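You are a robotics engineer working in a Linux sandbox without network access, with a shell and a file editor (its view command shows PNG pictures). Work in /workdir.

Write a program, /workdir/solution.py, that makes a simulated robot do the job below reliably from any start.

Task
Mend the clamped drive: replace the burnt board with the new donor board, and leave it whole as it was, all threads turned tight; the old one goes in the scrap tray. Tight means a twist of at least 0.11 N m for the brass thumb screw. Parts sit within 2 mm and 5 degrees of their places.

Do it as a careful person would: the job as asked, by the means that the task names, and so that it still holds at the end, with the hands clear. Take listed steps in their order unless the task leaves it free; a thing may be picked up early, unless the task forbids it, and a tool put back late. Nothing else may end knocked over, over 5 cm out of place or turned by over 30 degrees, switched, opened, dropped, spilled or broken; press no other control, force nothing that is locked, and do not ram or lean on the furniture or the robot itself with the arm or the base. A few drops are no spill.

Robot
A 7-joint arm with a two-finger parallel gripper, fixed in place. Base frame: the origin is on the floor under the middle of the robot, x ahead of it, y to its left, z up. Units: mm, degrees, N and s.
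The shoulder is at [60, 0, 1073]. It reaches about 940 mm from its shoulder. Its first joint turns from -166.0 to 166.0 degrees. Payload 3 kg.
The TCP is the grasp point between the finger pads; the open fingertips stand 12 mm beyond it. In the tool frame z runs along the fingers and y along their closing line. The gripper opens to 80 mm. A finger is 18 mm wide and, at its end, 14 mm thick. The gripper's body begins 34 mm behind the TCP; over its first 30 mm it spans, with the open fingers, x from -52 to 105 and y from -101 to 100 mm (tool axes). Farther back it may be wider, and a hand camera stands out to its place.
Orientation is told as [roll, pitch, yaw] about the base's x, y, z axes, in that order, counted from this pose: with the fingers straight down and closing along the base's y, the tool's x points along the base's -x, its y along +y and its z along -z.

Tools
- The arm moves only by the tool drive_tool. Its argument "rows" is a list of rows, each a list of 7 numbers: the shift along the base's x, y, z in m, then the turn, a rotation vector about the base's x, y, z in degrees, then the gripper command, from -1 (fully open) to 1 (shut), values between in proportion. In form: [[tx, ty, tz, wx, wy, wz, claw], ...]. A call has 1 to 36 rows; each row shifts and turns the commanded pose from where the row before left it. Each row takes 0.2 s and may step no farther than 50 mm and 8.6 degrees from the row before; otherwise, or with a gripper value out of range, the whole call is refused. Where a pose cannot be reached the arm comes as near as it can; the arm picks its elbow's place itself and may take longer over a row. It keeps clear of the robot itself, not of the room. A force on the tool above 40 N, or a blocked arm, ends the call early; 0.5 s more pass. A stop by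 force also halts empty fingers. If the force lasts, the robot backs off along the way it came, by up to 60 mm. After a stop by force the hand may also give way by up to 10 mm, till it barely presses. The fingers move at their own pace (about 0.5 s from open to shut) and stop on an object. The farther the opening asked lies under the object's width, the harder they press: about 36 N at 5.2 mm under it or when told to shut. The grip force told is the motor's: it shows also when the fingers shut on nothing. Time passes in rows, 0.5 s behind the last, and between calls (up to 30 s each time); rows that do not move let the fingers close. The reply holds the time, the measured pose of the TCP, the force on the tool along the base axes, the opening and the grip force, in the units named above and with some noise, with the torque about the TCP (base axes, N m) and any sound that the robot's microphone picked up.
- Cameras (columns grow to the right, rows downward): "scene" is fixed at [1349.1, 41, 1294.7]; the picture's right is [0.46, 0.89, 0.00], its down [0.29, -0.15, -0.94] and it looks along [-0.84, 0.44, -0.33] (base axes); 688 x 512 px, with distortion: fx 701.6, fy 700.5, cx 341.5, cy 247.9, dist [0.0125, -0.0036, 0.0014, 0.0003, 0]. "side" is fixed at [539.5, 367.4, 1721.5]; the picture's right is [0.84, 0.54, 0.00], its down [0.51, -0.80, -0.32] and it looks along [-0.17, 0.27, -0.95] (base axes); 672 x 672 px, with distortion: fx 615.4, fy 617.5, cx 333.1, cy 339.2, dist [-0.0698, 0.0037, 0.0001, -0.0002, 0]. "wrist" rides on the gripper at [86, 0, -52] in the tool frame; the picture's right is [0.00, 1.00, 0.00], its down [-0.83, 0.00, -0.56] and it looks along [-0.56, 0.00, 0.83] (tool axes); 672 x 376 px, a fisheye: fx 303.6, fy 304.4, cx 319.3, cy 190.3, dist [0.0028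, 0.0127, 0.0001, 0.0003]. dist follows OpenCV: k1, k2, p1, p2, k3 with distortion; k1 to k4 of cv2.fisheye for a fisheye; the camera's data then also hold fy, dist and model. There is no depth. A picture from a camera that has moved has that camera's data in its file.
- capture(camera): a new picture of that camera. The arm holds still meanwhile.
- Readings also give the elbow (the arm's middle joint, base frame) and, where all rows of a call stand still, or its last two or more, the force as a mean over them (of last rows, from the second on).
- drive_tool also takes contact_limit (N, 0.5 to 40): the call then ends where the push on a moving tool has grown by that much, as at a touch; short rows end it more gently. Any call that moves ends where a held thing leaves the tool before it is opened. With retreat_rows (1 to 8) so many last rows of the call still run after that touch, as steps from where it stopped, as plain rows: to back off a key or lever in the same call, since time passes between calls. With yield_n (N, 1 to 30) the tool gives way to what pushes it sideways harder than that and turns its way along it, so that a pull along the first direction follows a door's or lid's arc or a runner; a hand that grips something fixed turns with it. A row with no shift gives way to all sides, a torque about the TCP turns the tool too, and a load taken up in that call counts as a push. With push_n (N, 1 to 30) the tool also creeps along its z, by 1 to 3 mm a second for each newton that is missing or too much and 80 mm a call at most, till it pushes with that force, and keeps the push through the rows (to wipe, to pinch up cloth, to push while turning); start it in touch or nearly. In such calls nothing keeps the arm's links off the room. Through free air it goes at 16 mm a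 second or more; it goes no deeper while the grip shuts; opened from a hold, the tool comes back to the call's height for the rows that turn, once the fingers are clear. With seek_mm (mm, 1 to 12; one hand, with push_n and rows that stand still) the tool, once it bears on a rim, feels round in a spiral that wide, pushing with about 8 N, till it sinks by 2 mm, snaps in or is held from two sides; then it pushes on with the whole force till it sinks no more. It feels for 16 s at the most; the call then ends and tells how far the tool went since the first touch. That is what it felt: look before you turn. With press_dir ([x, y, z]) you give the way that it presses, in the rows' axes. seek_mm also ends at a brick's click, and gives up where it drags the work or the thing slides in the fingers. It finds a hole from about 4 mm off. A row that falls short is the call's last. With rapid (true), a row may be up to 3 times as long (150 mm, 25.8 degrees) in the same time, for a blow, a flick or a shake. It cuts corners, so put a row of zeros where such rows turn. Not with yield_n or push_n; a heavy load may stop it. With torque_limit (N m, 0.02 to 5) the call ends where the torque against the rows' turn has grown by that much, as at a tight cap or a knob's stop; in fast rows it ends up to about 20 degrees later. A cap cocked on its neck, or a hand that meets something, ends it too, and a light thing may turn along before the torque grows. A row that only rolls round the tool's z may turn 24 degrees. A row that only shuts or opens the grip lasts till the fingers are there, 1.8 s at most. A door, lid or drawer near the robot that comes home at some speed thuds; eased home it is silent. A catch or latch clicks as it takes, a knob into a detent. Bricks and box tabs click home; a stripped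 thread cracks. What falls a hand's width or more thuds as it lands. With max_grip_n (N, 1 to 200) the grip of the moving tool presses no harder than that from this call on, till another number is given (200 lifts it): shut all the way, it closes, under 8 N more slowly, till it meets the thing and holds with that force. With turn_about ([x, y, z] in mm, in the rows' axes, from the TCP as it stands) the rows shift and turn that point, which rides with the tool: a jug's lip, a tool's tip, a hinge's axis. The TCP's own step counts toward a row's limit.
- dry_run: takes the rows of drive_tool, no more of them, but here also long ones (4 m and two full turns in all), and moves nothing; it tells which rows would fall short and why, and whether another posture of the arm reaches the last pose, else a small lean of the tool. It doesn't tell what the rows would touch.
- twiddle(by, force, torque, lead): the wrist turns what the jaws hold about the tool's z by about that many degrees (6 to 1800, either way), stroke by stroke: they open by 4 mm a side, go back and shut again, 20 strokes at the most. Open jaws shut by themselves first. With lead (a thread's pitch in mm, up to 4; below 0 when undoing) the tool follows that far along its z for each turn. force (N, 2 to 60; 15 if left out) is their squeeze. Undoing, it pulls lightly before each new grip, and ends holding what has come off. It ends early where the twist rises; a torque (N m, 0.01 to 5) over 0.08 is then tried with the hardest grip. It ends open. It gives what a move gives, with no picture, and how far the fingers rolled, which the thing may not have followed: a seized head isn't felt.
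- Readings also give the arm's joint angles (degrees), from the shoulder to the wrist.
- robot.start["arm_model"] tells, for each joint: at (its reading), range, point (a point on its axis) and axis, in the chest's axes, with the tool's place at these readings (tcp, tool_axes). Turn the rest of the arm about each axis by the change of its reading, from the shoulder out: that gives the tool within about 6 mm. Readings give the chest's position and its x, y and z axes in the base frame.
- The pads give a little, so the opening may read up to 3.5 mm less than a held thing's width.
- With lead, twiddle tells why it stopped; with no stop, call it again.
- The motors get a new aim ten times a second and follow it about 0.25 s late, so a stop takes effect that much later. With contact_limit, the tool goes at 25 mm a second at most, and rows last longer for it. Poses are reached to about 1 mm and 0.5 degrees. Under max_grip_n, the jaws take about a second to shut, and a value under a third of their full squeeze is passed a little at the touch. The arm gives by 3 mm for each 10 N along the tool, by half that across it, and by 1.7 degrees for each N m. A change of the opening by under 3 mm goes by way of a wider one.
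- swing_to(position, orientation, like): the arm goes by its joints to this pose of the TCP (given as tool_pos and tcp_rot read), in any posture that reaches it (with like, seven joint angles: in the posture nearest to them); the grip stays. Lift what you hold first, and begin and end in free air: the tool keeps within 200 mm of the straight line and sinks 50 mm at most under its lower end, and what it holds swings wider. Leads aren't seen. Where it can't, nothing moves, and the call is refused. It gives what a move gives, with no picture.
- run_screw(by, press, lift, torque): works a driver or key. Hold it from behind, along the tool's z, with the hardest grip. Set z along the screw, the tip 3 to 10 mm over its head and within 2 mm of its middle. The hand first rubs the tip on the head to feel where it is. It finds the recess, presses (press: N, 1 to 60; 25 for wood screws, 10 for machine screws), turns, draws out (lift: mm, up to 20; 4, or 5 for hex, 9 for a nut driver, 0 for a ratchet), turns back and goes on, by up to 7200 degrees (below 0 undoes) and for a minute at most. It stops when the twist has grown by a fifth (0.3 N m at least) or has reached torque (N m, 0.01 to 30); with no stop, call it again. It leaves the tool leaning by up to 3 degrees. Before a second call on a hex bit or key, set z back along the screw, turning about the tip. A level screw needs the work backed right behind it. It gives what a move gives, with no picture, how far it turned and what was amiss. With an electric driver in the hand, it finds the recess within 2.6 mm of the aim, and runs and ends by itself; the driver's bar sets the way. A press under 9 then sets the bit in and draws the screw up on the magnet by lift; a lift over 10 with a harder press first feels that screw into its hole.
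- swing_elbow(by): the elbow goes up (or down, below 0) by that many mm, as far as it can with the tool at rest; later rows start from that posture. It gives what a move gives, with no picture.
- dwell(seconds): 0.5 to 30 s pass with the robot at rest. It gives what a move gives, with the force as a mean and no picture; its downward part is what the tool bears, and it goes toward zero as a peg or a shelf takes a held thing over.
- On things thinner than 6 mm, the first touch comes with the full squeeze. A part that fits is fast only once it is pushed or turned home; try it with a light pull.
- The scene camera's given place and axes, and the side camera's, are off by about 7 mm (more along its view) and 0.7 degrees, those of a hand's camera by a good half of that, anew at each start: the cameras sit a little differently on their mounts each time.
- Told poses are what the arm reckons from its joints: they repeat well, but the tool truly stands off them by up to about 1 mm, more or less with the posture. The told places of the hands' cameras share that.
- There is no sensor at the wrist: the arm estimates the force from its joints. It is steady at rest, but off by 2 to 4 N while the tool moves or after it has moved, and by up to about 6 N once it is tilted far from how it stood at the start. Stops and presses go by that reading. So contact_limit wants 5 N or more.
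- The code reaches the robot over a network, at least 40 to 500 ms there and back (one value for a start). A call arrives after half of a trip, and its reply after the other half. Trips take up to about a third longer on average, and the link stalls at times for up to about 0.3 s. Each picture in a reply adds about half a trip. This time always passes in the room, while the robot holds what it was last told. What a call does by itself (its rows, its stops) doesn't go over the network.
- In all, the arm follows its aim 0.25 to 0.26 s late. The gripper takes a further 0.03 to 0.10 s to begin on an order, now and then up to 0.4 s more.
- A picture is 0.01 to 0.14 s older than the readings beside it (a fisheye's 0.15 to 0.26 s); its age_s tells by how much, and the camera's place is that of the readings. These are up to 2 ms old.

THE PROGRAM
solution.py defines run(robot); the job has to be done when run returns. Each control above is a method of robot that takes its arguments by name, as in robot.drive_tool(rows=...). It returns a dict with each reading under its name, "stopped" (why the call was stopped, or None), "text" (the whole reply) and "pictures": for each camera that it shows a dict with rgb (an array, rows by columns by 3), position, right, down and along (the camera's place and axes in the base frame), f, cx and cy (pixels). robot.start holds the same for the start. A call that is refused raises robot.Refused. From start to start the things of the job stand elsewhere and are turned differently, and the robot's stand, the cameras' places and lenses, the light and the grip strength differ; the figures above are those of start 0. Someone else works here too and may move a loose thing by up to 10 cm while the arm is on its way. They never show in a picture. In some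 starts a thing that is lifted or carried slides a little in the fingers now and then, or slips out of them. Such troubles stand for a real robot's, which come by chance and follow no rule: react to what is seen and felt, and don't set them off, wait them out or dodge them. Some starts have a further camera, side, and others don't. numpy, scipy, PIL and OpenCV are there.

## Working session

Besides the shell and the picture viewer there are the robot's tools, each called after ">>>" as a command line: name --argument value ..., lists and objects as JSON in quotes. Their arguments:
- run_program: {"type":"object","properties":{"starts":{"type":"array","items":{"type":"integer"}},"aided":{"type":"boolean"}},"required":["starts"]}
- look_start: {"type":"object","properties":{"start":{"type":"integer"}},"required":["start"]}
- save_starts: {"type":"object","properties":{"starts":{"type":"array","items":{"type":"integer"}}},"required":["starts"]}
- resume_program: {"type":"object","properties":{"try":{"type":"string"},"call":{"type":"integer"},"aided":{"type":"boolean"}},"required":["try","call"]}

Start 0 reads:
clock: 0.0
tool_pos: [298.3, 391.7, 1038.5]
tcp_rot: [0.0, 0.0, -0.1]
force: [0.0, 0.0, 0.0]
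moment: [0.0, 0.0, 0.0]
finger_gap: 80.0
grasp_force: 0.0
joint angles: [58.1, -13.0, 0.6, 138.2, 0.2, 54.8, 58.6]
elbow: [64.1, 7.9, 1399.0]
chest position: [0.1, 0.0, 1073.0]
chest axes: [[1.0, -0.0004, 0.0], [0.0004, 1.0, 0.0], [0.0, 0.0, 1.0]]
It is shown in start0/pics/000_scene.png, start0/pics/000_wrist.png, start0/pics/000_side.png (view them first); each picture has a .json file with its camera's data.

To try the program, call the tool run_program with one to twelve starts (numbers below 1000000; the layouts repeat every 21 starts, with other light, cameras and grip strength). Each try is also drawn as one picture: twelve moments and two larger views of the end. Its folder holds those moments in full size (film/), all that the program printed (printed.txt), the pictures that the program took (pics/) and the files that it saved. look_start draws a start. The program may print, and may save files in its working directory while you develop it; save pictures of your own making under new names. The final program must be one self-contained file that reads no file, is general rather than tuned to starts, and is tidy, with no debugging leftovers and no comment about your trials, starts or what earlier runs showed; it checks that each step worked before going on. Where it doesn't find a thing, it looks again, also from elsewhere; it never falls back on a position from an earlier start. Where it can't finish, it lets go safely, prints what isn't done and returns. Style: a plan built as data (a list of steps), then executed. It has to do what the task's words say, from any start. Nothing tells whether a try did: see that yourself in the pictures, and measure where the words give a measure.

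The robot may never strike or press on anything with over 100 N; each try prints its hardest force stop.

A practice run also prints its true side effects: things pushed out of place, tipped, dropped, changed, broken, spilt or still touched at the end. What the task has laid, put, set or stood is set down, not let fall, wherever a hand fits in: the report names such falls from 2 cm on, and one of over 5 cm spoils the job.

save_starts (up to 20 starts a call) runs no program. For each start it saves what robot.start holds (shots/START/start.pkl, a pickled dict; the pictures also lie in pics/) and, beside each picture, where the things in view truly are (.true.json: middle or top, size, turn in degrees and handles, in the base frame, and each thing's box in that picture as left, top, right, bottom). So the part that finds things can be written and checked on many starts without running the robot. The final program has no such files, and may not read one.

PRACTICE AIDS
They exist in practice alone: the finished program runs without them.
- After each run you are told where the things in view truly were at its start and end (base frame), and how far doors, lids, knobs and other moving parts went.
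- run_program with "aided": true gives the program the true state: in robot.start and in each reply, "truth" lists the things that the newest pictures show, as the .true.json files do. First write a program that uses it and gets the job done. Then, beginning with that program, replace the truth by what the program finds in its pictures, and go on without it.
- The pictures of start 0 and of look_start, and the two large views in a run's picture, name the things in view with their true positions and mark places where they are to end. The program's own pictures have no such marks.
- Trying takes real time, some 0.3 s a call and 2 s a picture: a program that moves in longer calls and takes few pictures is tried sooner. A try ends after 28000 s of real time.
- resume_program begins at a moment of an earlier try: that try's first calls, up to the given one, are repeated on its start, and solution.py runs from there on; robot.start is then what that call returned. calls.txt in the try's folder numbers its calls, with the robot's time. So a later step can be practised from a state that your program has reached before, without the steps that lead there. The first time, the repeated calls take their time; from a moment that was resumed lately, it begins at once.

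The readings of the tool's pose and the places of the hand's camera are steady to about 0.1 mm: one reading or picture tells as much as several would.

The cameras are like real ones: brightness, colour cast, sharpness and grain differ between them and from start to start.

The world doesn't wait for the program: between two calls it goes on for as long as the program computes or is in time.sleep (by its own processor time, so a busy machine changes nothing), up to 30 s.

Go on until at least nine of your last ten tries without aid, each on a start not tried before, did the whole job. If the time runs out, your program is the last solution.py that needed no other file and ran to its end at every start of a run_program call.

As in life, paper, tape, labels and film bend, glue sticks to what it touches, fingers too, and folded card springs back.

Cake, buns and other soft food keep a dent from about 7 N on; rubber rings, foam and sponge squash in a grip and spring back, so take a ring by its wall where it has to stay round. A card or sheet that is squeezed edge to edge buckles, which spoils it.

```bash
cd /workdir; ls -laR . | head -50; for f in start0/pics/*.json; do echo $f; cat $f; echo; done; nproc; python3 -c "import cv2,scipy,numpy;print(cv2.__version__,scipy.__version__,numpy.__version__)"
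```

```text
.:
total 16
drwxr-xr-x  4 agent agent 4096 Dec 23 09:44 .
drwxr-xr-x 22 root  root  4096 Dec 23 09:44 ..
drwxr-xr-x  2 agent agent 4096 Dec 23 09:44 pics
drwxr-xr-x  3 agent agent 4096 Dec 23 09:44 start0

./pics:
total 8
drwxr-xr-x 2 agent agent 4096 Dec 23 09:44 .
drwxr-xr-x 4 agent agent 4096 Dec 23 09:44 ..

./start0:
total 12
drwxr-xr-x 3 agent agent 4096 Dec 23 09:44 .
drwxr-xr-x 4 agent agent 4096 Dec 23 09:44 ..
drwxr-xr-x 2 agent agent 4096 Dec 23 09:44 pics

./start0/pics:
total 1588
drwxr-xr-x 2 agent agent   4096 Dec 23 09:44 .
drwxr-xr-x 3 agent agent   4096 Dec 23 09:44 ..
-rw-r--r-- 1 agent agent    272 Jan  1  1970 000_scene.json
-rw-r--r-- 1 agent agent 607249 Jan  1  1970 000_scene.png
-rw-r--r-- 1 agent agent    274 Jan  1  1970 000_side.json
-rw-r--r-- 1 agent agent 622907 Jan  1  1970 000_side.png
-rw-r--r-- 1 agent agent    268 Jan  1  1970 000_wrist.json
-rw-r--r-- 1 agent agent 366608 Jan  1  1970 000_wrist.png
start0/pics/000_scene.json
{"position": [1349.1, 41.0, 1294.7], "right": [0.4612, 0.8873, 0.0], "down": [0.2927, -0.1521, -0.944], "along": [-0.8376, 0.4354, -0.3298], "f": 701.6, "cx": 341.5, "cy": 247.9, "fy": 700.5, "dist": [0.0125, -0.0036, 0.0014, 0.0003, 0], "model": "radial", "age_s": 0.056}
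start0/pics/000_side.json
{"position": [539.5, 367.4, 1721.5], "right": [0.8397, 0.5431, 0.0], "down": [0.5143, -0.7953, -0.3209], "along": [-0.1743, 0.2695, -0.9471], "f": 615.4, "cx": 333.1, "cy": 339.2, "fy": 617.5, "dist": [-0.0698, 0.0037, 0.0001, -0.0002, 0], "model": "radial", "age_s": 0.095}
start0/pics/000_wrist.json
{"position": [213.2, 392.0, 1091.3], "right": [0.0025, 1.0, 0.001], "down": [0.8266, -0.0026, 0.5627], "along": [0.5627, -0.0006, -0.8266], "f": 303.6, "cx": 319.3, "cy": 190.3, "fy": 304.4, "dist": [0.0028, 0.0127, 0.0001, 0.0003], "model": "fisheye", "age_s": 0.216}
2
4.12.0 1.16.1 2.3.5
```

View /workdir/start0/pics/000_scene.png

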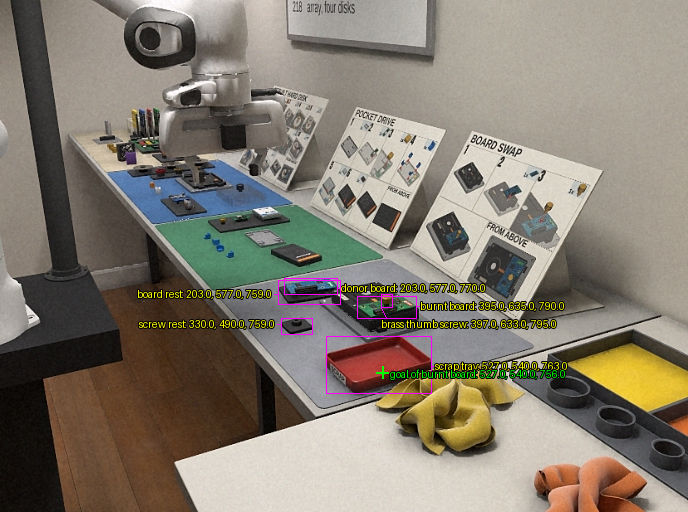

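View /workdir/start0/pics/000_wrist.png

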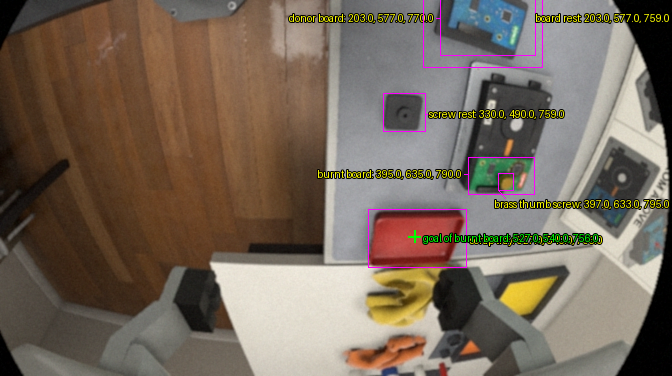

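View /workdir/start0/pics/000_side.png

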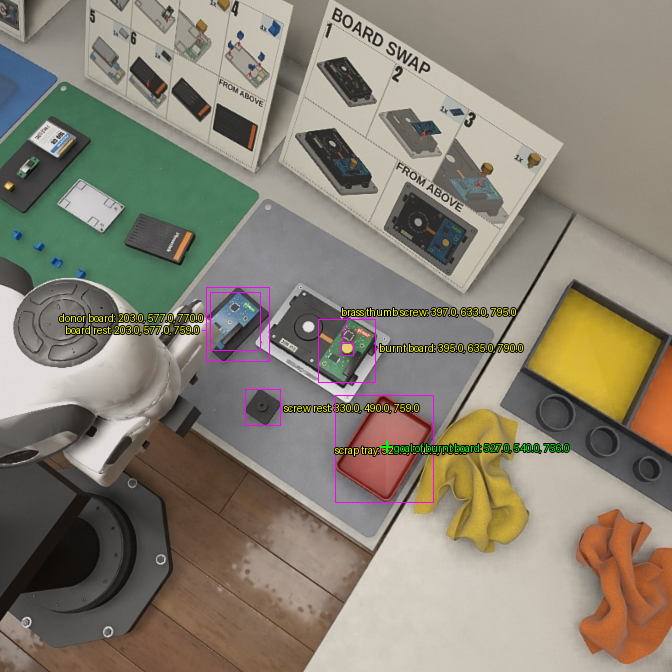

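>>> save_starts --starts '[0,1,2,3,4,5,6,7,8,9,10,11,12,13,14,15,16,17,18,19]'

```text
shots/0: start.pkl, pics/000_scene.true.json, pics/000_wrist.true.json, pics/000_side.true.json
shots/1: start.pkl, pics/000_scene.true.json, pics/000_wrist.true.json, pics/000_side.true.json
shots/2: start.pkl, pics/000_scene.true.json, pics/000_wrist.true.json, pics/000_side.true.json
shots/3: start.pkl, pics/000_scene.true.json, pics/000_wrist.true.json, pics/000_side.true.json
shots/4: start.pkl, pics/000_scene.true.json, pics/000_wrist.true.json, pics/000_side.true.json
shots/5: start.pkl, pics/000_scene.true.json, pics/000_wrist.true.json, pics/000_side.true.json
shots/6: start.pkl, pics/000_scene.true.json, pics/000_wrist.true.json, pics/000_side.true.json
shots/7: start.pkl, pics/000_scene.true.json, pics/000_wrist.true.json, pics/000_side.true.json
shots/8: start.pkl, pics/000_scene.true.json, pics/000_wrist.true.json, pics/000_side.true.json
shots/9: start.pkl, pics/000_scene.true.json, pics/000_wrist.true.json, pics/000_side.true.json
shots/10: start.pkl, pics/000_scene.true.json, pics/000_wrist.true.json, pics/000_side.true.json
shots/11: start.pkl, pics/000_scene.true.json, pics/000_wrist.true.json, pics/000_side.true.json
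shots/12: start.pkl, pics/000_scene.true.json, pics/000_wrist.true.json, pics/000_side.true.json
shots/13: start.pkl, pics/000_scene.true.json, pics/000_wrist.true.json, pics/000_side.true.json
shots/14: start.pkl, pics/000_scene.true.json, pics/000_wrist.true.json, pics/000_side.true.json
shots/15: start.pkl, pics/000_scene.true.json, pics/000_wrist.true.json, pics/000_side.true.json
shots/16: start.pkl, pics/000_scene.true.json, pics/000_wrist.true.json, pics/000_side.true.json
shots/17: start.pkl, pics/000_scene.true.json, pics/000_wrist.true.json, pics/000_side.true.json
shots/18: start.pkl, pics/000_scene.true.json, pics/000_wrist.true.json, pics/000_side.true.json
shots/19: start.pkl, pics/000_scene.true.json, pics/000_wrist.true.json, pics/000_side.true.json
```

```bash
cd /workdir; ls -R shots | head -40; ls pics | head; for f in $(find shots/0 -name "*.true.json"); do echo $f; cat $f; echo; done
```

```text
shots:
0
1
10
11
12
13
14
15
16
17
18
19
2
3
4
5
6
7
8
9

shots/0:
pics
start.pkl

shots/0/pics:
000_scene.json
000_scene.png
000_scene.true.json
000_side.json
000_side.png
000_side.true.json
000_wrist.json
000_wrist.png
000_wrist.true.json

shots/1:
pics
start.pkl
shots/0/pics/000_wrist.true.json
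{"time_s": 0.0, "things": [{"name": "donor board", "centre": [203.0, 577.0, 770.0], "size": [50.0, 92.0, 9.0], "yaw": -8.0, "tilt": 0, "foot_top_z": [766.0, 775.0], "box": [440, -20, 535, 55]}, {"name": "brass thumb screw", "centre": [397.0, 633.0, 795.0], "size": [18.0, 18.0, 24.0], "yaw": 0.0, "tilt": 0, "foot_top_z": [783.0, 807.0], "box": [498, 173, 513, 190]}, {"name": "burnt board", "centre": [395.0, 635.0, 790.0], "size": [50.0, 92.0, 9.0], "yaw": 0.0, "tilt": 0, "foot_top_z": [786.0, 795.0], "box": [468, 157, 534, 194]}, {"name": "scrap tray", "top": [527.0, 540.0, 756.0], "size": [92.0, 132.0], "yaw": 0.0}, {"name": "screw rest", "centre": [330.0, 490.0, 759.0], "size": [44.0, 44.0, 14.0], "yaw": 0.0, "tilt": 0, "foot_top_z": [752.0, 766.0], "box": [383, 93, 425, 131]}, {"name": "board rest", "centre": [203.0, 577.0, 759.0], "size": [76.0, 112.0, 14.0], "yaw": -8.0, "tilt": 0, "foot_top_z": [752.0, 766.0], "box": [423, -33, 542, 67]}, {"name": "scrap tray", "centre": [527.0, 540.0, 763.0], "size": [100.0, 140.0, 22.0], "yaw": 0.0, "tilt": 0, "foot_top_z": [752.0, 774.0], "box": [368, 209, 466, 267]}]}
shots/0/pics/000_side.true.json
{"time_s": 0.0, "things": [{"name": "donor board", "centre": [203.0, 577.0, 770.0], "size": [50.0, 92.0, 9.0], "yaw": -8.0, "tilt": 0, "foot_top_z": [766.0, 775.0], "box": [210, 292, 260, 350]}, {"name": "brass thumb screw", "centre": [397.0, 633.0, 795.0], "size": [18.0, 18.0, 24.0], "yaw": 0.0, "tilt": 0, "foot_top_z": [783.0, 807.0], "box": [341, 343, 353, 355]}, {"name": "burnt board", "centre": [395.0, 635.0, 790.0], "size": [50.0, 92.0, 9.0], "yaw": 0.0, "tilt": 0, "foot_top_z": [786.0, 795.0], "box": [318, 319, 375, 382]}, {"name": "scrap tray", "top": [527.0, 540.0, 756.0], "size": [92.0, 132.0], "yaw": 0.0}, {"name": "screw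 rest", "centre": [330.0, 490.0, 759.0], "size": [44.0, 44.0, 14.0], "yaw": 0.0, "tilt": 0, "foot_top_z": [752.0, 766.0], "box": [245, 389, 280, 425]}, {"name": "board rest", "centre": [203.0, 577.0, 759.0], "size": [76.0, 112.0, 14.0], "yaw": -8.0, "tilt": 0, "foot_top_z": [752.0, 766.0], "box": [206, 287, 269, 361]}, {"name": "scrap tray", "centre": [527.0, 540.0, 763.0], "size": [100.0, 140.0, 22.0], "yaw": 0.0, "tilt": 0, "foot_top_z": [752.0, 774.0], "box": [335, 395, 433, 502]}]}
shots/0/pics/000_scene.true.json
{"time_s": 0.0, "things": [{"name": "donor board", "centre": [203.0, 577.0, 770.0], "size": [50.0, 92.0, 9.0], "yaw": -8.0, "tilt": 0, "foot_top_z": [766.0, 775.0], "box": [284, 278, 337, 294]}, {"name": "brass thumb screw", "centre": [397.0, 633.0, 795.0], "size": [18.0, 18.0, 24.0], "yaw": 0.0, "tilt": 0, "foot_top_z": [783.0, 807.0], "box": [381, 294, 392, 307]}, {"name": "burnt board", "centre": [395.0, 635.0, 790.0], "size": [50.0, 92.0, 9.0], "yaw": 0.0, "tilt": 0, "foot_top_z": [786.0, 795.0], "box": [357, 296, 416, 318]}, {"name": "scrap tray", "top": [527.0, 540.0, 756.0], "size": [92.0, 132.0], "yaw": 0.0}, {"name": "screw rest", "centre": [330.0, 490.0, 759.0], "size": [44.0, 44.0, 14.0], "yaw": 0.0, "tilt": 0, "foot_top_z": [752.0, 766.0], "box": [281, 318, 312, 334]}, {"name": "board rest", "centre": [203.0, 577.0, 759.0], "size": [76.0, 112.0, 14.0], "yaw": -8.0, "tilt": 0, "foot_top_z": [752.0, 766.0], "box": [278, 280, 340, 304]}, {"name": "scrap tray", "centre": [527.0, 540.0, 763.0], "size": [100.0, 140.0, 22.0], "yaw": 0.0, "tilt": 0, "foot_top_z": [752.0, 774.0], "box": [326, 336, 431, 393]}]}
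```

```bash
cd /workdir; cat > summ.py <<'E'
import json,pickle,glob
for s in range(21):
    try: st=pickle.load(open(f'shots/{s}/start.pkl','rb'))
    except Exception as e: continue
    T={}
    for f in glob.glob(f'shots/{s}/pics/*.true.json'):
        for t in json.load(open(f))['things']:
            if 'centre' in t: T[t['name']]=(t['centre'],t['yaw'])
    print(s,st['tool_pos'],st['tcp_rot'],list(st['pictures']), st['chest position'] if 'chest position' in st else '')
    print('    ',{k:T[k] for k in sorted(T)})
st=pickle.load(open('shots/0/start.pkl','rb'))
for k,v in st.items():
    if k!='pictures': print(k,':',v)
print({k:(v if k!='rgb' else v.shape) for k,v in st['pictures']['wrist'].items()})
E
python3 summ.py
python3 - <<'E'
from PIL import Image
for cam,sz in (('wrist',(504,282)),('scene',(430,320))):
    W=Image.new('RGB',(sz[0]*4,sz[1]*5))
    for s in range(20):
        W.paste(Image.open(f'/workdir/shots/{s}/pics/000_{cam}.png').resize(sz,Image.LANCZOS),((s%4)*sz[0],(s//4)*sz[1]))
    W.save(f'/tmp/all_{cam}.png')
E
```

```text
0 [298.3, 391.7, 1038.5] [0.0, 0.0, -0.1] ['scene', 'wrist', 'side'] [0.1, 0.0, 1073.0]
     {'board rest': ([203.0, 577.0, 759.0], -8.0), 'brass thumb screw': ([397.0, 633.0, 795.0], 0.0), 'burnt board': ([395.0, 635.0, 790.0], 0.0), 'donor board': ([203.0, 577.0, 770.0], -8.0), 'scrap tray': ([527.0, 540.0, 763.0], 0.0), 'screw rest': ([330.0, 490.0, 759.0], 0.0)}
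1 [409.0, 362.8, 1063.3] [0.0, 0.0, 0.0] ['scene', 'wrist', 'side'] [-0.0, 0.0, 1073.1]
     {'board rest': ([258.0, 595.0, 759.0], -10.0), 'brass thumb screw': ([447.0, 633.0, 795.0], 0.0), 'burnt board': ([445.0, 635.0, 790.0], 0.0), 'donor board': ([258.0, 595.0, 770.0], -10.0), 'scrap tray': ([577.0, 540.0, 763.0], 0.0), 'screw rest': ([380.0, 490.0, 759.0], 0.0)}
2 [-1.0, 413.2, 1013.1] [0.1, 0.0, -0.1] ['scene', 'wrist', 'side'] [0.0, 0.0, 1073.0]
     {'blue corner bumper': ([-70.0, 456.0, 758.0], -84.0), 'board rest': ([286.0, 472.0, 759.0], 20.0), 'brass thumb screw': ([497.0, 583.0, 795.0], 0.0), 'burnt board': ([495.0, 585.0, 790.0], 0.0), 'donor board': ([286.0, 472.0, 770.0], 20.0), 'green bridge board': ([-192.0, 565.0, 770.0], 0.0), 'head stack': ([-373.0, 475.0, 773.0], 0.0), 'lower case half': ([-45.0, 570.0, 758.0], 0.0), 'parts board': ([-193.0, 585.0, 761.0], 0.0), 'ribbed case lid': ([105.0, 585.0, 758.0], 12.0), 'small bare drive': ([-193.0, 635.0, 770.0], 0.0)}
3 [-66.2, 460.5, 1037.1] [0.0, 0.1, -0.1] ['scene', 'wrist', 'side'] [0.0, 0.2, 1073.0]
     {'blue corner bumper': ([-120.0, 556.0, 758.0], -84.0), 'board rest': ([243.0, 624.0, 759.0], -15.0), 'brass thumb screw': ([447.0, 683.0, 795.0], 0.0), 'burnt board': ([445.0, 685.0, 790.0], 0.0), 'donor board': ([243.0, 624.0, 770.0], -15.0), 'green bridge board': ([-242.0, 665.0, 770.0], 0.0), 'lower case half': ([-95.0, 670.0, 758.0], 0.0), 'parts board': ([-243.0, 685.0, 761.0], 0.0), 'ribbed case lid': ([55.0, 685.0, 758.0], 12.0), 'small bare drive': ([-243.0, 735.0, 770.0], 0.0)}
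4 [402.7, 270.9, 1089.7] [0.1, 0.0, -0.4] ['scene', 'wrist', 'side'] [0.1, -0.1, 1073.2]
     {'brass thumb screw': ([397.0, 583.0, 795.0], 0.0), 'burnt board': ([395.0, 585.0, 790.0], 0.0), 'donor board': ([198.0, 559.0, 770.0], 1.0), 'scrap tray': ([527.0, 490.0, 763.0], 0.0), 'screw rest': ([330.0, 440.0, 759.0], 0.0)}
5 [206.1, 377.3, 1020.2] [0.0, 0.0, -0.1] ['scene', 'wrist', 'side'] [-0.1, -0.1, 1073.2]
     {'blue corner bumper': ([-70.0, 550.0, 758.0], 95.0), 'board rest': ([248.0, 641.0, 759.0], 14.0), 'brass thumb screw': ([447.0, 683.0, 795.0], 0.0), 'burnt board': ([445.0, 685.0, 790.0], 0.0), 'donor board': ([248.0, 641.0, 770.0], 14.0), 'ribbed case lid': ([55.0, 685.0, 758.0], 12.0), 'screw rest': ([380.0, 540.0, 759.0], 0.0)}
6 [134.2, 352.3, 1064.3] [0.0, 0.0, 0.0] ['scene', 'wrist', 'side'] [-0.1, -0.1, 1073.3]
     {'blue corner bumper': ([-120.0, 506.0, 758.0], -84.0), 'board rest': ([243.0, 574.0, 759.0], -20.0), 'brass thumb screw': ([447.0, 633.0, 795.0], 0.0), 'burnt board': ([445.0, 635.0, 790.0], 0.0), 'donor board': ([243.0, 574.0, 770.0], -20.0), 'ribbed case lid': ([55.0, 635.0, 758.0], 12.0), 'screw rest': ([380.0, 490.0, 759.0], 0.0)}
7 [-123.1, 543.7, 1028.7] [0.0, 0.2, 0.1] ['scene', 'wrist', 'side'] [0.1, -0.1, 1073.1]
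     {'blue corner bumper': ([-70.0, 506.0, 758.0], 4.0), 'board rest': ([195.0, 606.0, 759.0], -15.0), 'brass thumb screw': ([397.0, 633.0, 795.0], 0.0), 'burnt board': ([395.0, 635.0, 790.0], 0.0), 'donor board': ([195.0, 606.0, 770.0], -15.0), 'green bridge board': ([-292.0, 615.0, 770.0], 0.0), 'head stack': ([-473.0, 525.0, 773.0], 0.0), 'leaflet': ([-145.0, 934.0, 883.0], 0.0), 'lower case half': ([-145.0, 620.0, 758.0], 0.0), 'parts board': ([-293.0, 635.0, 761.0], 0.0), 'ribbed case lid': ([5.0, 635.0, 758.0], 12.0), 'small bare drive': ([-293.0, 685.0, 770.0], 0.0)}
8 [-42.2, 400.8, 1024.6] [0.0, 0.0, 0.0] ['scene', 'wrist', 'side'] [0.1, -0.2, 1072.9]
     {'blue corner bumper': ([-170.0, 506.0, 758.0], -84.0), 'board rest': ([206.0, 565.0, 759.0], 29.0), 'brass thumb screw': ([397.0, 633.0, 795.0], 0.0), 'burnt board': ([395.0, 635.0, 790.0], 0.0), 'donor board': ([206.0, 565.0, 770.0], 29.0), 'green bridge board': ([-292.0, 615.0, 770.0], 0.0), 'lower case half': ([-145.0, 620.0, 758.0], 0.0), 'parts board': ([-293.0, 635.0, 761.0], 0.0), 'ribbed case lid': ([5.0, 635.0, 758.0], 12.0)}
9 [218.9, 479.9, 1102.6] [0.1, 0.0, 0.0] ['scene', 'wrist', 'side'] [-0.1, -0.1, 1072.9]
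     {'blue corner bumper': ([-20.0, 500.0, 758.0], 95.0), 'board rest': ([318.0, 504.0, 759.0], -13.0), 'brass thumb screw': ([497.0, 633.0, 795.0], 0.0), 'burnt board': ([495.0, 635.0, 790.0], 0.0), 'donor board': ([318.0, 504.0, 770.0], -13.0), 'ribbed case lid': ([105.0, 635.0, 758.0], 12.0), 'screw rest': ([430.0, 490.0, 759.0], 0.0)}
10 [-9.0, 411.9, 1005.1] [0.1, 0.1, 0.0] ['scene', 'wrist', 'side'] [0.2, 0.1, 1073.0]
     {'blue corner bumper': ([-120.0, 506.0, 758.0], -84.0), 'board rest': ([242.0, 519.0, 759.0], -9.0), 'brass thumb screw': ([447.0, 633.0, 795.0], 0.0), 'burnt board': ([445.0, 635.0, 790.0], 0.0), 'donor board': ([242.0, 519.0, 770.0], -9.0), 'green bridge board': ([-242.0, 615.0, 770.0], 0.0), 'lower case half': ([-95.0, 620.0, 758.0], 0.0), 'parts board': ([-243.0, 635.0, 761.0], 0.0), 'ribbed case lid': ([55.0, 635.0, 758.0], 12.0), 'small bare drive': ([-243.0, 685.0, 770.0], 0.0)}
11 [64.0, 440.3, 1050.9] [0.1, 0.1, -0.2] ['scene', 'wrist', 'side'] [0.0, -0.0, 1073.1]
     {'blue corner bumper': ([-120.0, 506.0, 758.0], -84.0), 'board rest': ([224.0, 494.0, 759.0], -3.0), 'brass thumb screw': ([447.0, 633.0, 795.0], 0.0), 'burnt board': ([445.0, 635.0, 790.0], 0.0), 'donor board': ([224.0, 494.0, 770.0], -3.0), 'green bridge board': ([-242.0, 615.0, 770.0], 0.0), 'lower case half': ([-95.0, 620.0, 758.0], 0.0), 'ribbed case lid': ([55.0, 635.0, 758.0], 12.0), 'screw rest': ([380.0, 490.0, 759.0], 0.0)}
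12 [343.1, 404.6, 1001.8] [0.0, 0.0, 0.0] ['scene', 'wrist', 'side'] [-0.0, -0.1, 1073.1]
     {'board rest': ([170.0, 609.0, 759.0], 2.0), 'brass thumb screw': ([397.0, 683.0, 795.0], 0.0), 'burnt board': ([395.0, 685.0, 790.0], 0.0), 'donor board': ([170.0, 609.0, 770.0], 2.0), 'scrap tray': ([527.0, 590.0, 763.0], 0.0), 'screw rest': ([330.0, 540.0, 759.0], 0.0)}
13 [14.3, 388.9, 1001.6] [-0.1, 0.0, 0.0] ['scene', 'wrist', 'side'] [0.1, -0.1, 1072.9]
     {'blue corner bumper': ([-170.0, 556.0, 758.0], -84.0), 'board rest': ([212.0, 557.0, 759.0], 10.0), 'brass thumb screw': ([397.0, 683.0, 795.0], 0.0), 'burnt board': ([395.0, 685.0, 790.0], 0.0), 'donor board': ([212.0, 557.0, 770.0], 10.0), 'lower case half': ([-145.0, 670.0, 758.0], 0.0), 'ribbed case lid': ([5.0, 685.0, 758.0], 12.0), 'screw rest': ([330.0, 540.0, 759.0], 0.0)}
14 [265.4, 480.2, 1023.9] [0.0, 0.0, 0.0] ['scene', 'wrist', 'side'] [0.1, 0.0, 1073.0]
     {'board rest': ([146.0, 691.0, 759.0], -2.0), 'brass thumb screw': ([347.0, 683.0, 795.0], 0.0), 'burnt board': ([345.0, 685.0, 790.0], 0.0), 'donor board': ([146.0, 691.0, 770.0], -2.0), 'scrap tray': ([477.0, 590.0, 763.0], 0.0), 'screw rest': ([280.0, 540.0, 759.0], 0.0)}
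15 [424.6, 52.8, 1050.7] [0.0, 0.0, 0.0] ['scene', 'wrist', 'side'] [0.1, -0.1, 1073.1]
     {'brass thumb screw': ([447.0, 583.0, 795.0], 0.0), 'burnt board': ([445.0, 585.0, 790.0], 0.0), 'donor board': ([271.0, 442.0, 770.0], -9.0)}
16 [107.6, 429.4, 1058.2] [0.1, 0.2, -0.3] ['scene', 'wrist', 'side'] [0.1, -0.1, 1072.9]
     {'blue corner bumper': ([-70.0, 506.0, 758.0], -84.0), 'board rest': ([285.0, 599.0, 759.0], 16.0), 'brass thumb screw': ([497.0, 633.0, 795.0], 0.0), 'burnt board': ([495.0, 635.0, 790.0], 0.0), 'donor board': ([285.0, 599.0, 770.0], 16.0), 'lower case half': ([-45.0, 620.0, 758.0], 0.0), 'ribbed case lid': ([105.0, 635.0, 758.0], 12.0), 'screw rest': ([430.0, 490.0, 759.0], 0.0)}
17 [128.9, 435.3, 1068.7] [-0.1, 0.0, 0.0] ['scene', 'wrist', 'side'] [-0.0, -0.0, 1073.0]
     {'blue corner bumper': ([-70.0, 506.0, 758.0], -84.0), 'board rest': ([313.0, 498.0, 759.0], -2.0), 'brass thumb screw': ([497.0, 633.0, 795.0], 0.0), 'burnt board': ([495.0, 635.0, 790.0], 0.0), 'donor board': ([313.0, 498.0, 770.0], -2.0), 'lower case half': ([-45.0, 620.0, 758.0], 0.0), 'ribbed case lid': ([105.0, 635.0, 758.0], 12.0), 'screw rest': ([430.0, 490.0, 759.0], 0.0)}
18 [384.9, 406.4, 1006.3] [0.0, 0.0, 0.0] ['scene', 'wrist', 'side'] [0.1, -0.1, 1073.0]
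     {'blue corner bumper': ([30.0, 506.0, 758.0], 4.0), 'board rest': ([292.0, 510.0, 759.0], -18.0), 'brass thumb screw': ([497.0, 633.0, 795.0], 0.0), 'burnt board': ([495.0, 635.0, 790.0], 0.0), 'donor board': ([292.0, 510.0, 770.0], -18.0), 'ribbed case lid': ([105.0, 635.0, 758.0], 12.0), 'scrap tray': ([627.0, 540.0, 763.0], 0.0), 'screw rest': ([430.0, 490.0, 759.0], 0.0)}
19 [415.5, 251.1, 1070.9] [0.0, -0.1, -0.1] ['scene', 'wrist', 'side'] [-0.0, -0.1, 1073.1]
     {'board rest': ([317.0, 508.0, 759.0], -25.0), 'brass thumb screw': ([497.0, 633.0, 795.0], 0.0), 'burnt board': ([495.0, 635.0, 790.0], 0.0), 'donor board': ([317.0, 508.0, 770.0], -25.0), 'screw rest': ([430.0, 490.0, 759.0], 0.0)}
stopped : None
text : clock: 0.0
tool_pos: [298.3, 391.7, 1038.5]
tcp_rot: [0.0, 0.0, -0.1]
force: [0.0, 0.0, 0.0]
moment: [0.0, 0.0, 0.0]
finger_gap: 80.0
grasp_force: 0.0
joint angles: [58.1, -13.0, 0.6, 138.2, 0.2, 54.8, 58.6]
elbow: [64.1, 7.9, 1399.0]
chest position: [0.1, 0.0, 1073.0]
chest axes: [[1.0, -0.0004, 0.0], [0.0004, 1.0, 0.0], [0.0, 0.0, 1.0]]
clock : 0.0
tool_pos : [298.3, 391.7, 1038.5]
tcp_rot : [0.0, 0.0, -0.1]
force : [0.0, 0.0, 0.0]
moment : [0.0, 0.0, 0.0]
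finger_gap : 80.0
grasp_force : 0.0
joint angles : [58.1, -13.0, 0.6, 138.2, 0.2, 54.8, 58.6]
elbow : [64.1, 7.9, 1399.0]
chest position : [0.1, 0.0, 1073.0]
chest axes : [[1.0, -0.0004, 0.0], [0.0004, 1.0, 0.0], [0.0, 0.0, 1.0]]
arm_model : {'at': [58.07, -13.01, 0.6, 138.2, 0.2, 54.8, 58.62], 'range': [[-164.0, 164.0], [-99.0, 99.0], [-164.0, 164.0], [6.0, 174.0], [-164.0, 164.0], [-33.0, 179.0], [-209.0, 119.0]], 'point': [[60.0, 0.0, 0.0], [60.0, 0.0, 0.0], [22.4, -60.4, 307.9], [64.2, 8.3, 326.5], [252.5, 316.7, 172.5], [252.5, 316.7, 172.5], [298.3, 391.8, 65.5]], 'axis': [[0.0, 0.0, 1.0], [-0.8487, 0.5289, 0.0], [-0.119, -0.191, 0.9743], [-0.854, 0.5202, -0.0024], [0.4263, 0.6972, -0.5764], [-0.853, 0.5219, 0.0005], [-0.0004, 0.0003, -1.0]], 'slides': [False, False, False, False, False, False, False], 'tcp': [298.3, 391.9, -34.5], 'tool_axes': [[-1.0, 0.0015, 0.0004], [0.0014, 1.0, 0.0003], [-0.0004, 0.0003, -1.0]]}
{'position': array([ 213.2,  392. , 1091.3]), 'right': array([0.0025, 1.    , 0.001 ]), 'down': array([ 0.8266, -0.0026,  0.5627]), 'along': array([ 5.627e-01, -6.000e-04, -8.266e-01]), 'f': 303.6, 'cx': 319.3, 'cy': 190.3, 'fy': 304.4, 'dist': array([0.0028, 0.0127, 0.0001, 0.0003]), 'model': 'fisheye', 'age_s': 0.216, 'rgb': (376, 672, 3)}
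```

View /tmp/all_wrist.png

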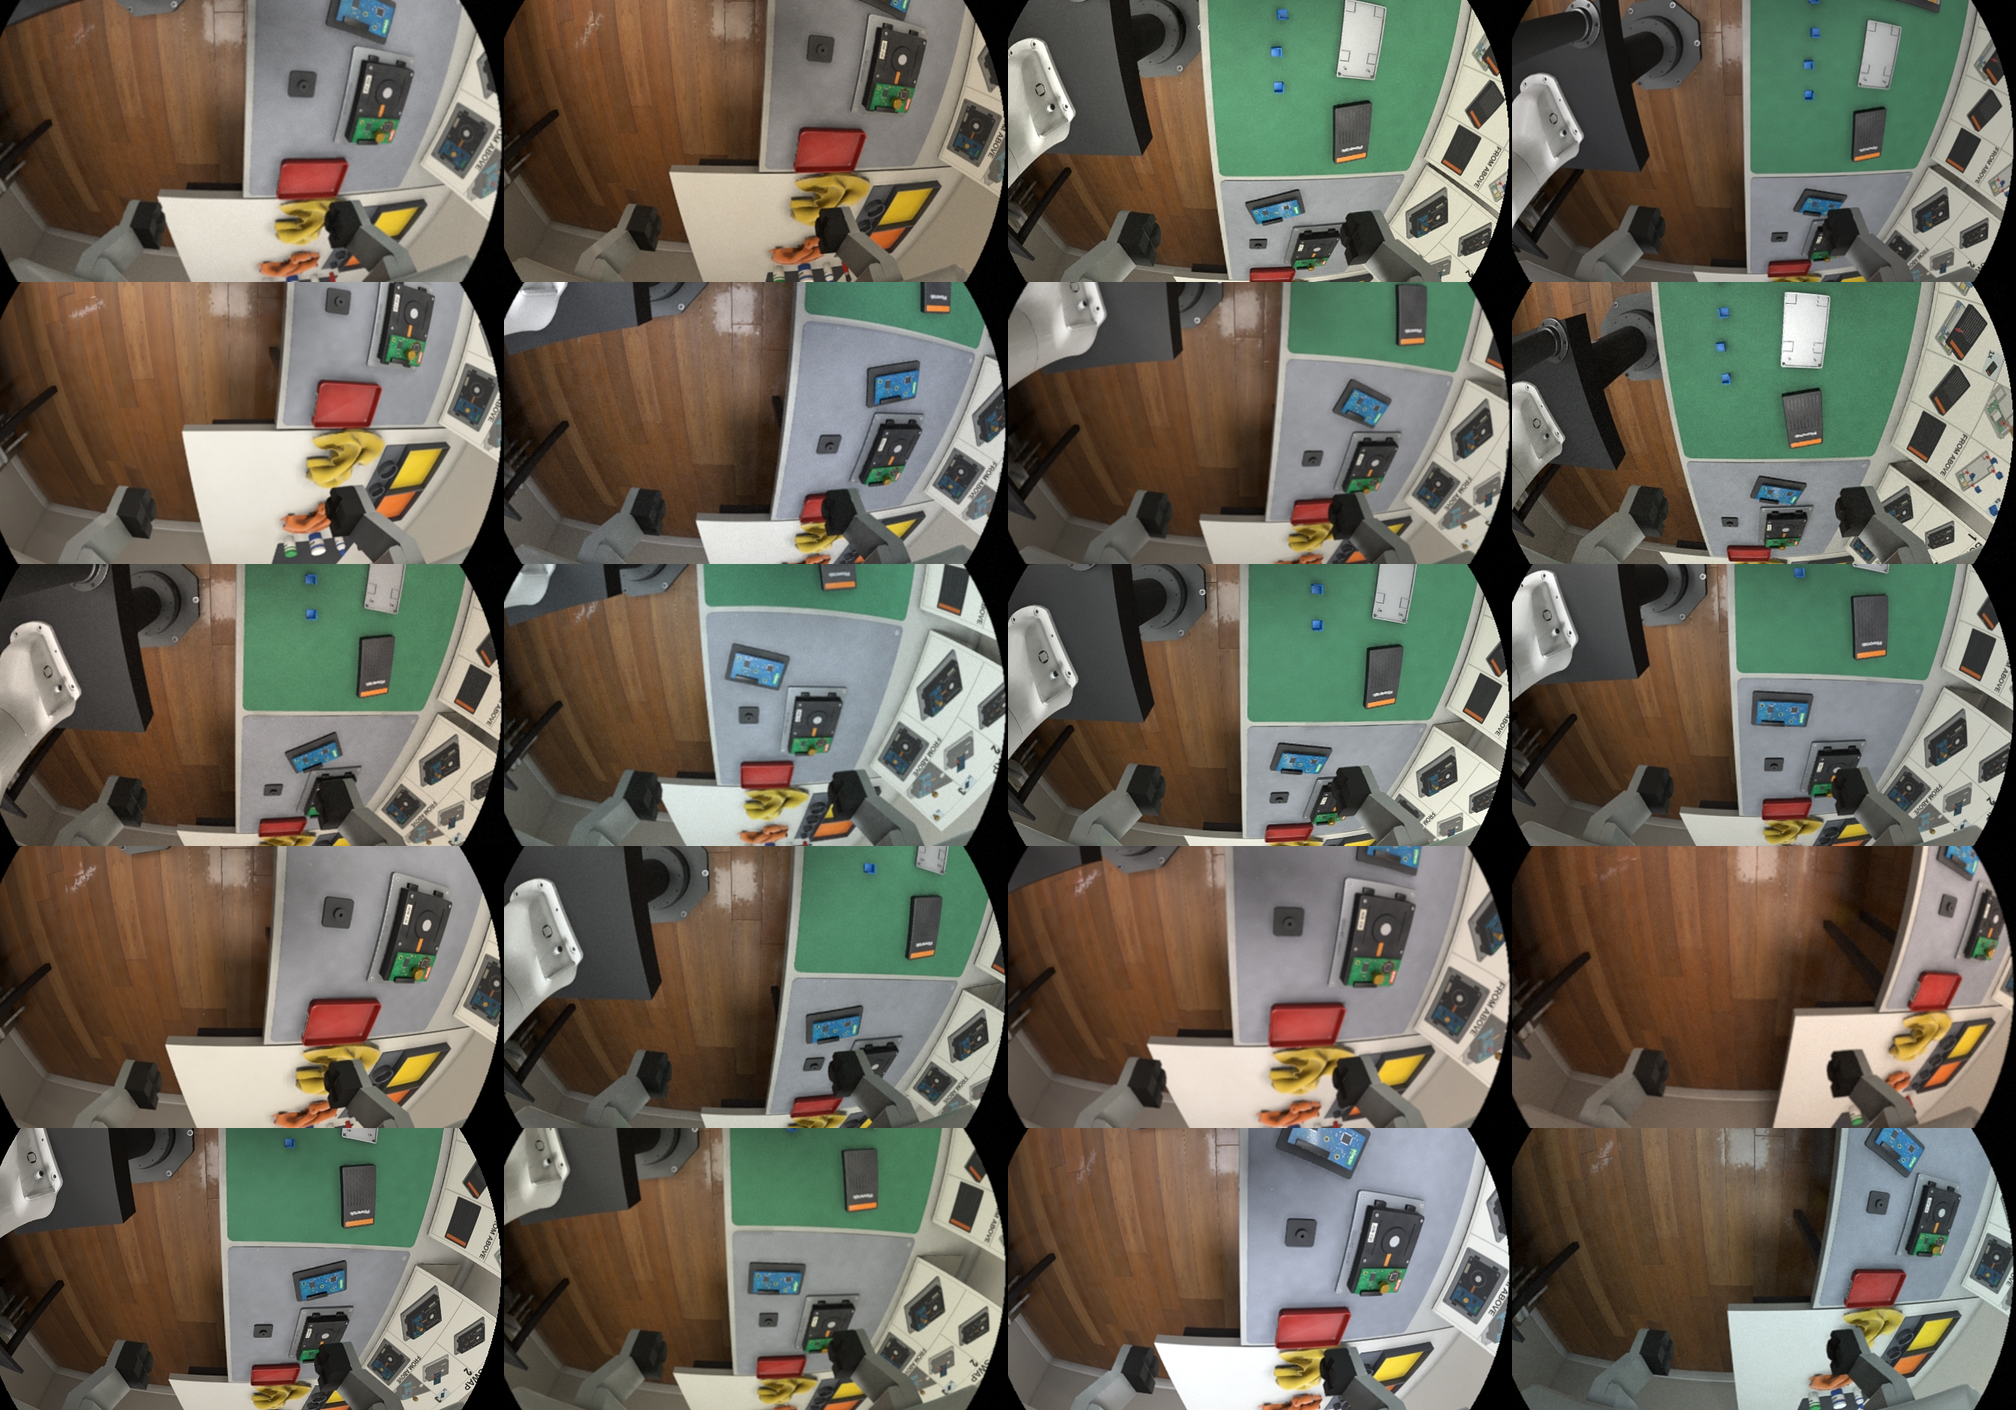

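View /tmp/all_scene.png

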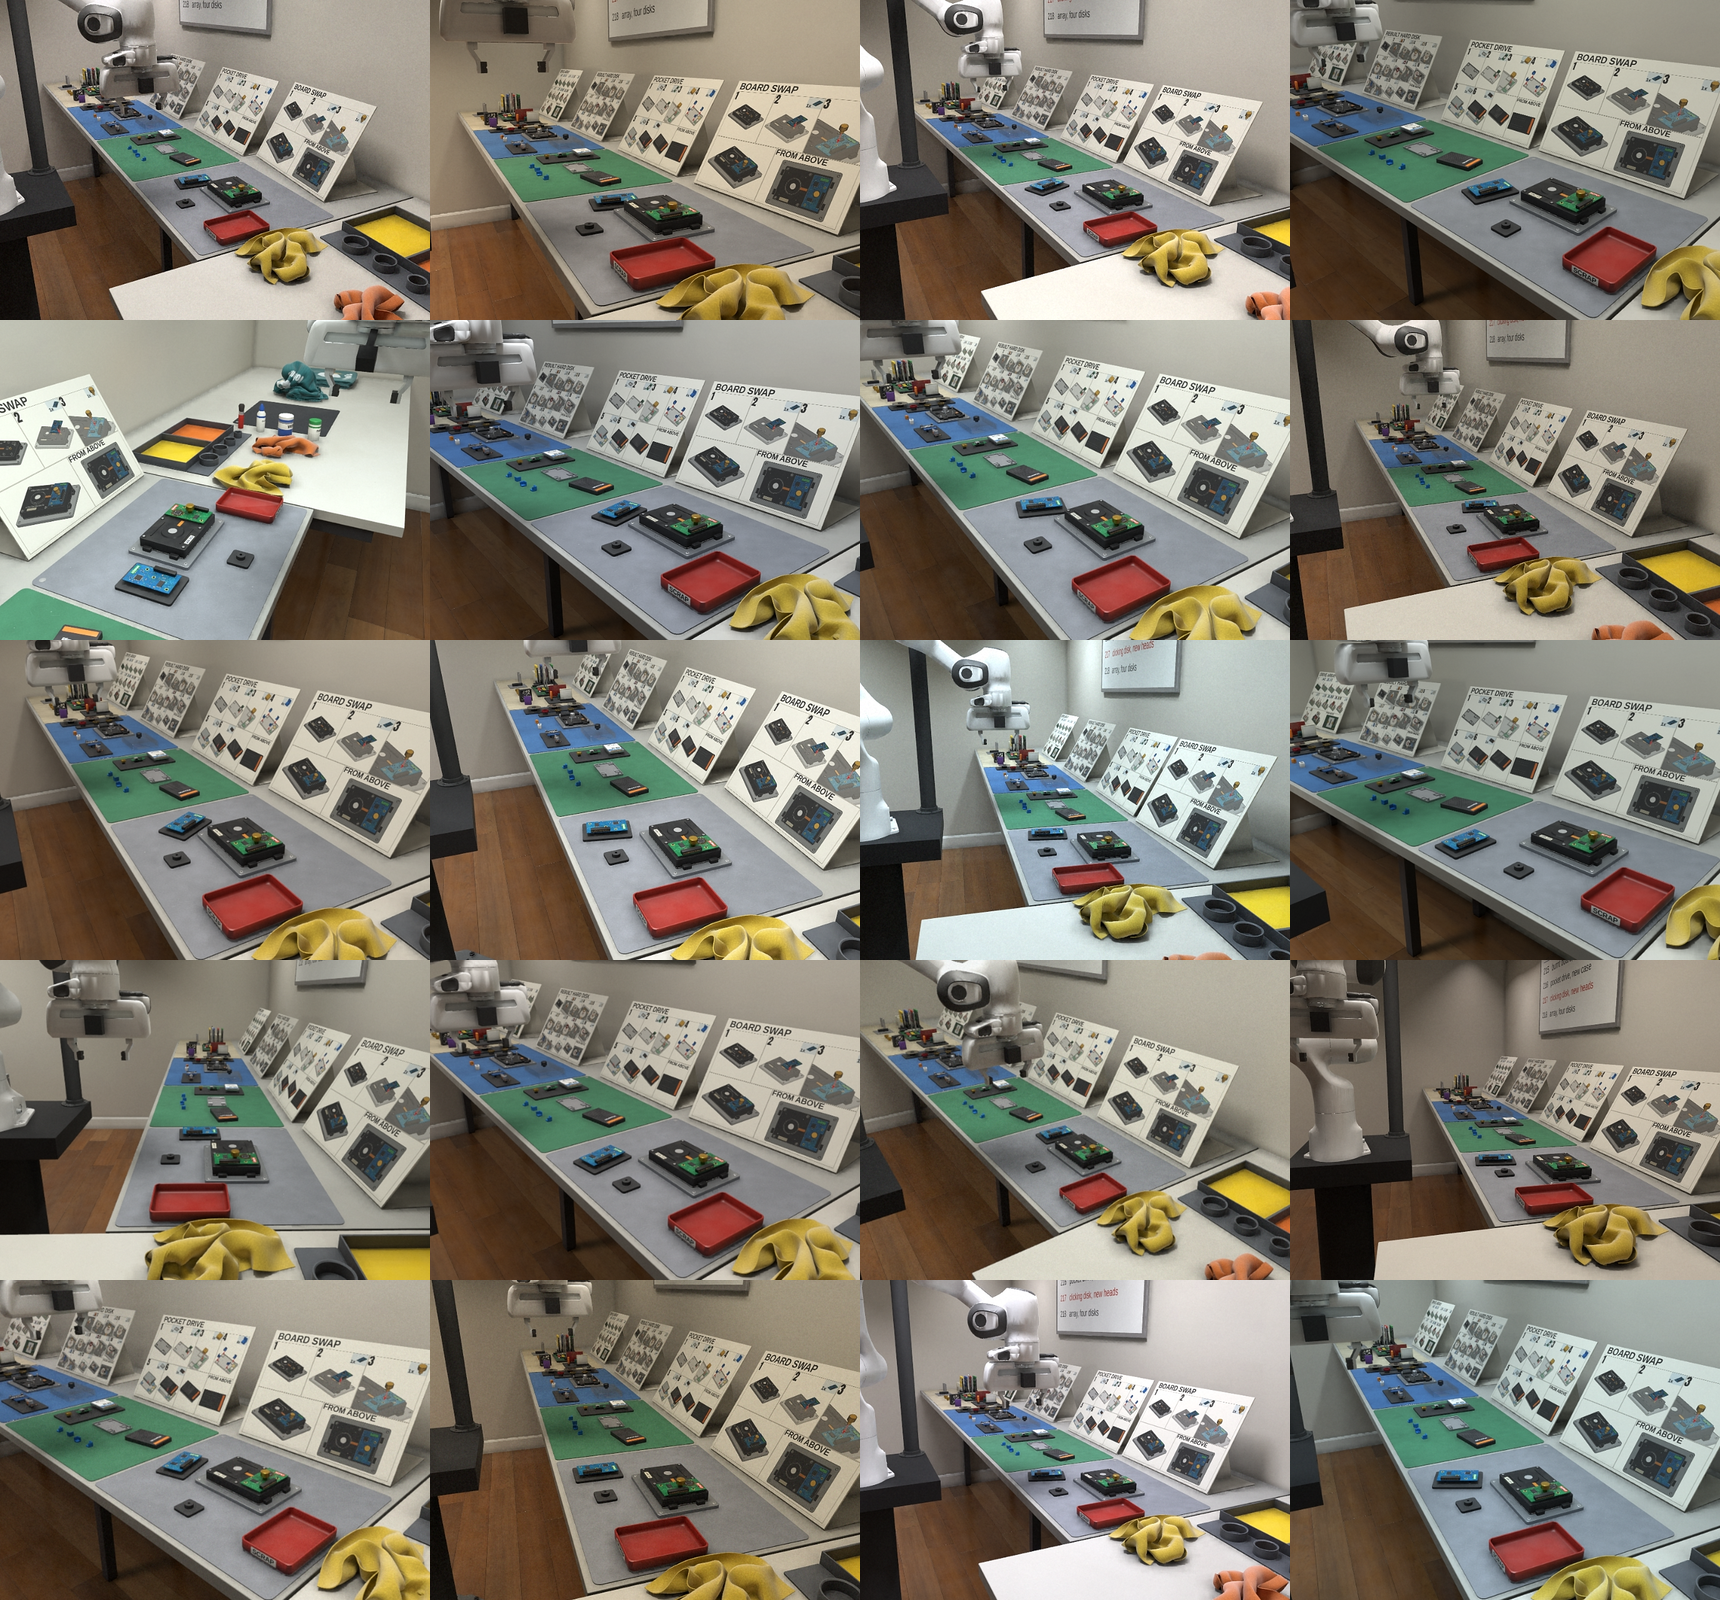

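```bash
cd /workdir; python3 - <<'E'
from PIL import Image
W=Image.new('RGB',(336*5,336*4))
for s in range(20):
    W.paste(Image.open(f'/workdir/shots/{s}/pics/000_side.png').resize((336,336),Image.LANCZOS),((s%5)*336,(s//5)*336))
W.save('/tmp/all_side.png')
a=Image.open('shots/0/pics/000_side.png').crop((270,0,570,300)).resize((900,900),Image.LANCZOS)
b=Image.open('shots/0/pics/000_side.png').crop((190,260,440,510)).resize((900,900),Image.LANCZOS)
W=Image.new('RGB',(1800,900));W.paste(a,(0,0));W.paste(b,(900,0));W.save('/tmp/z.png')
E
```

```text
(no output)
```

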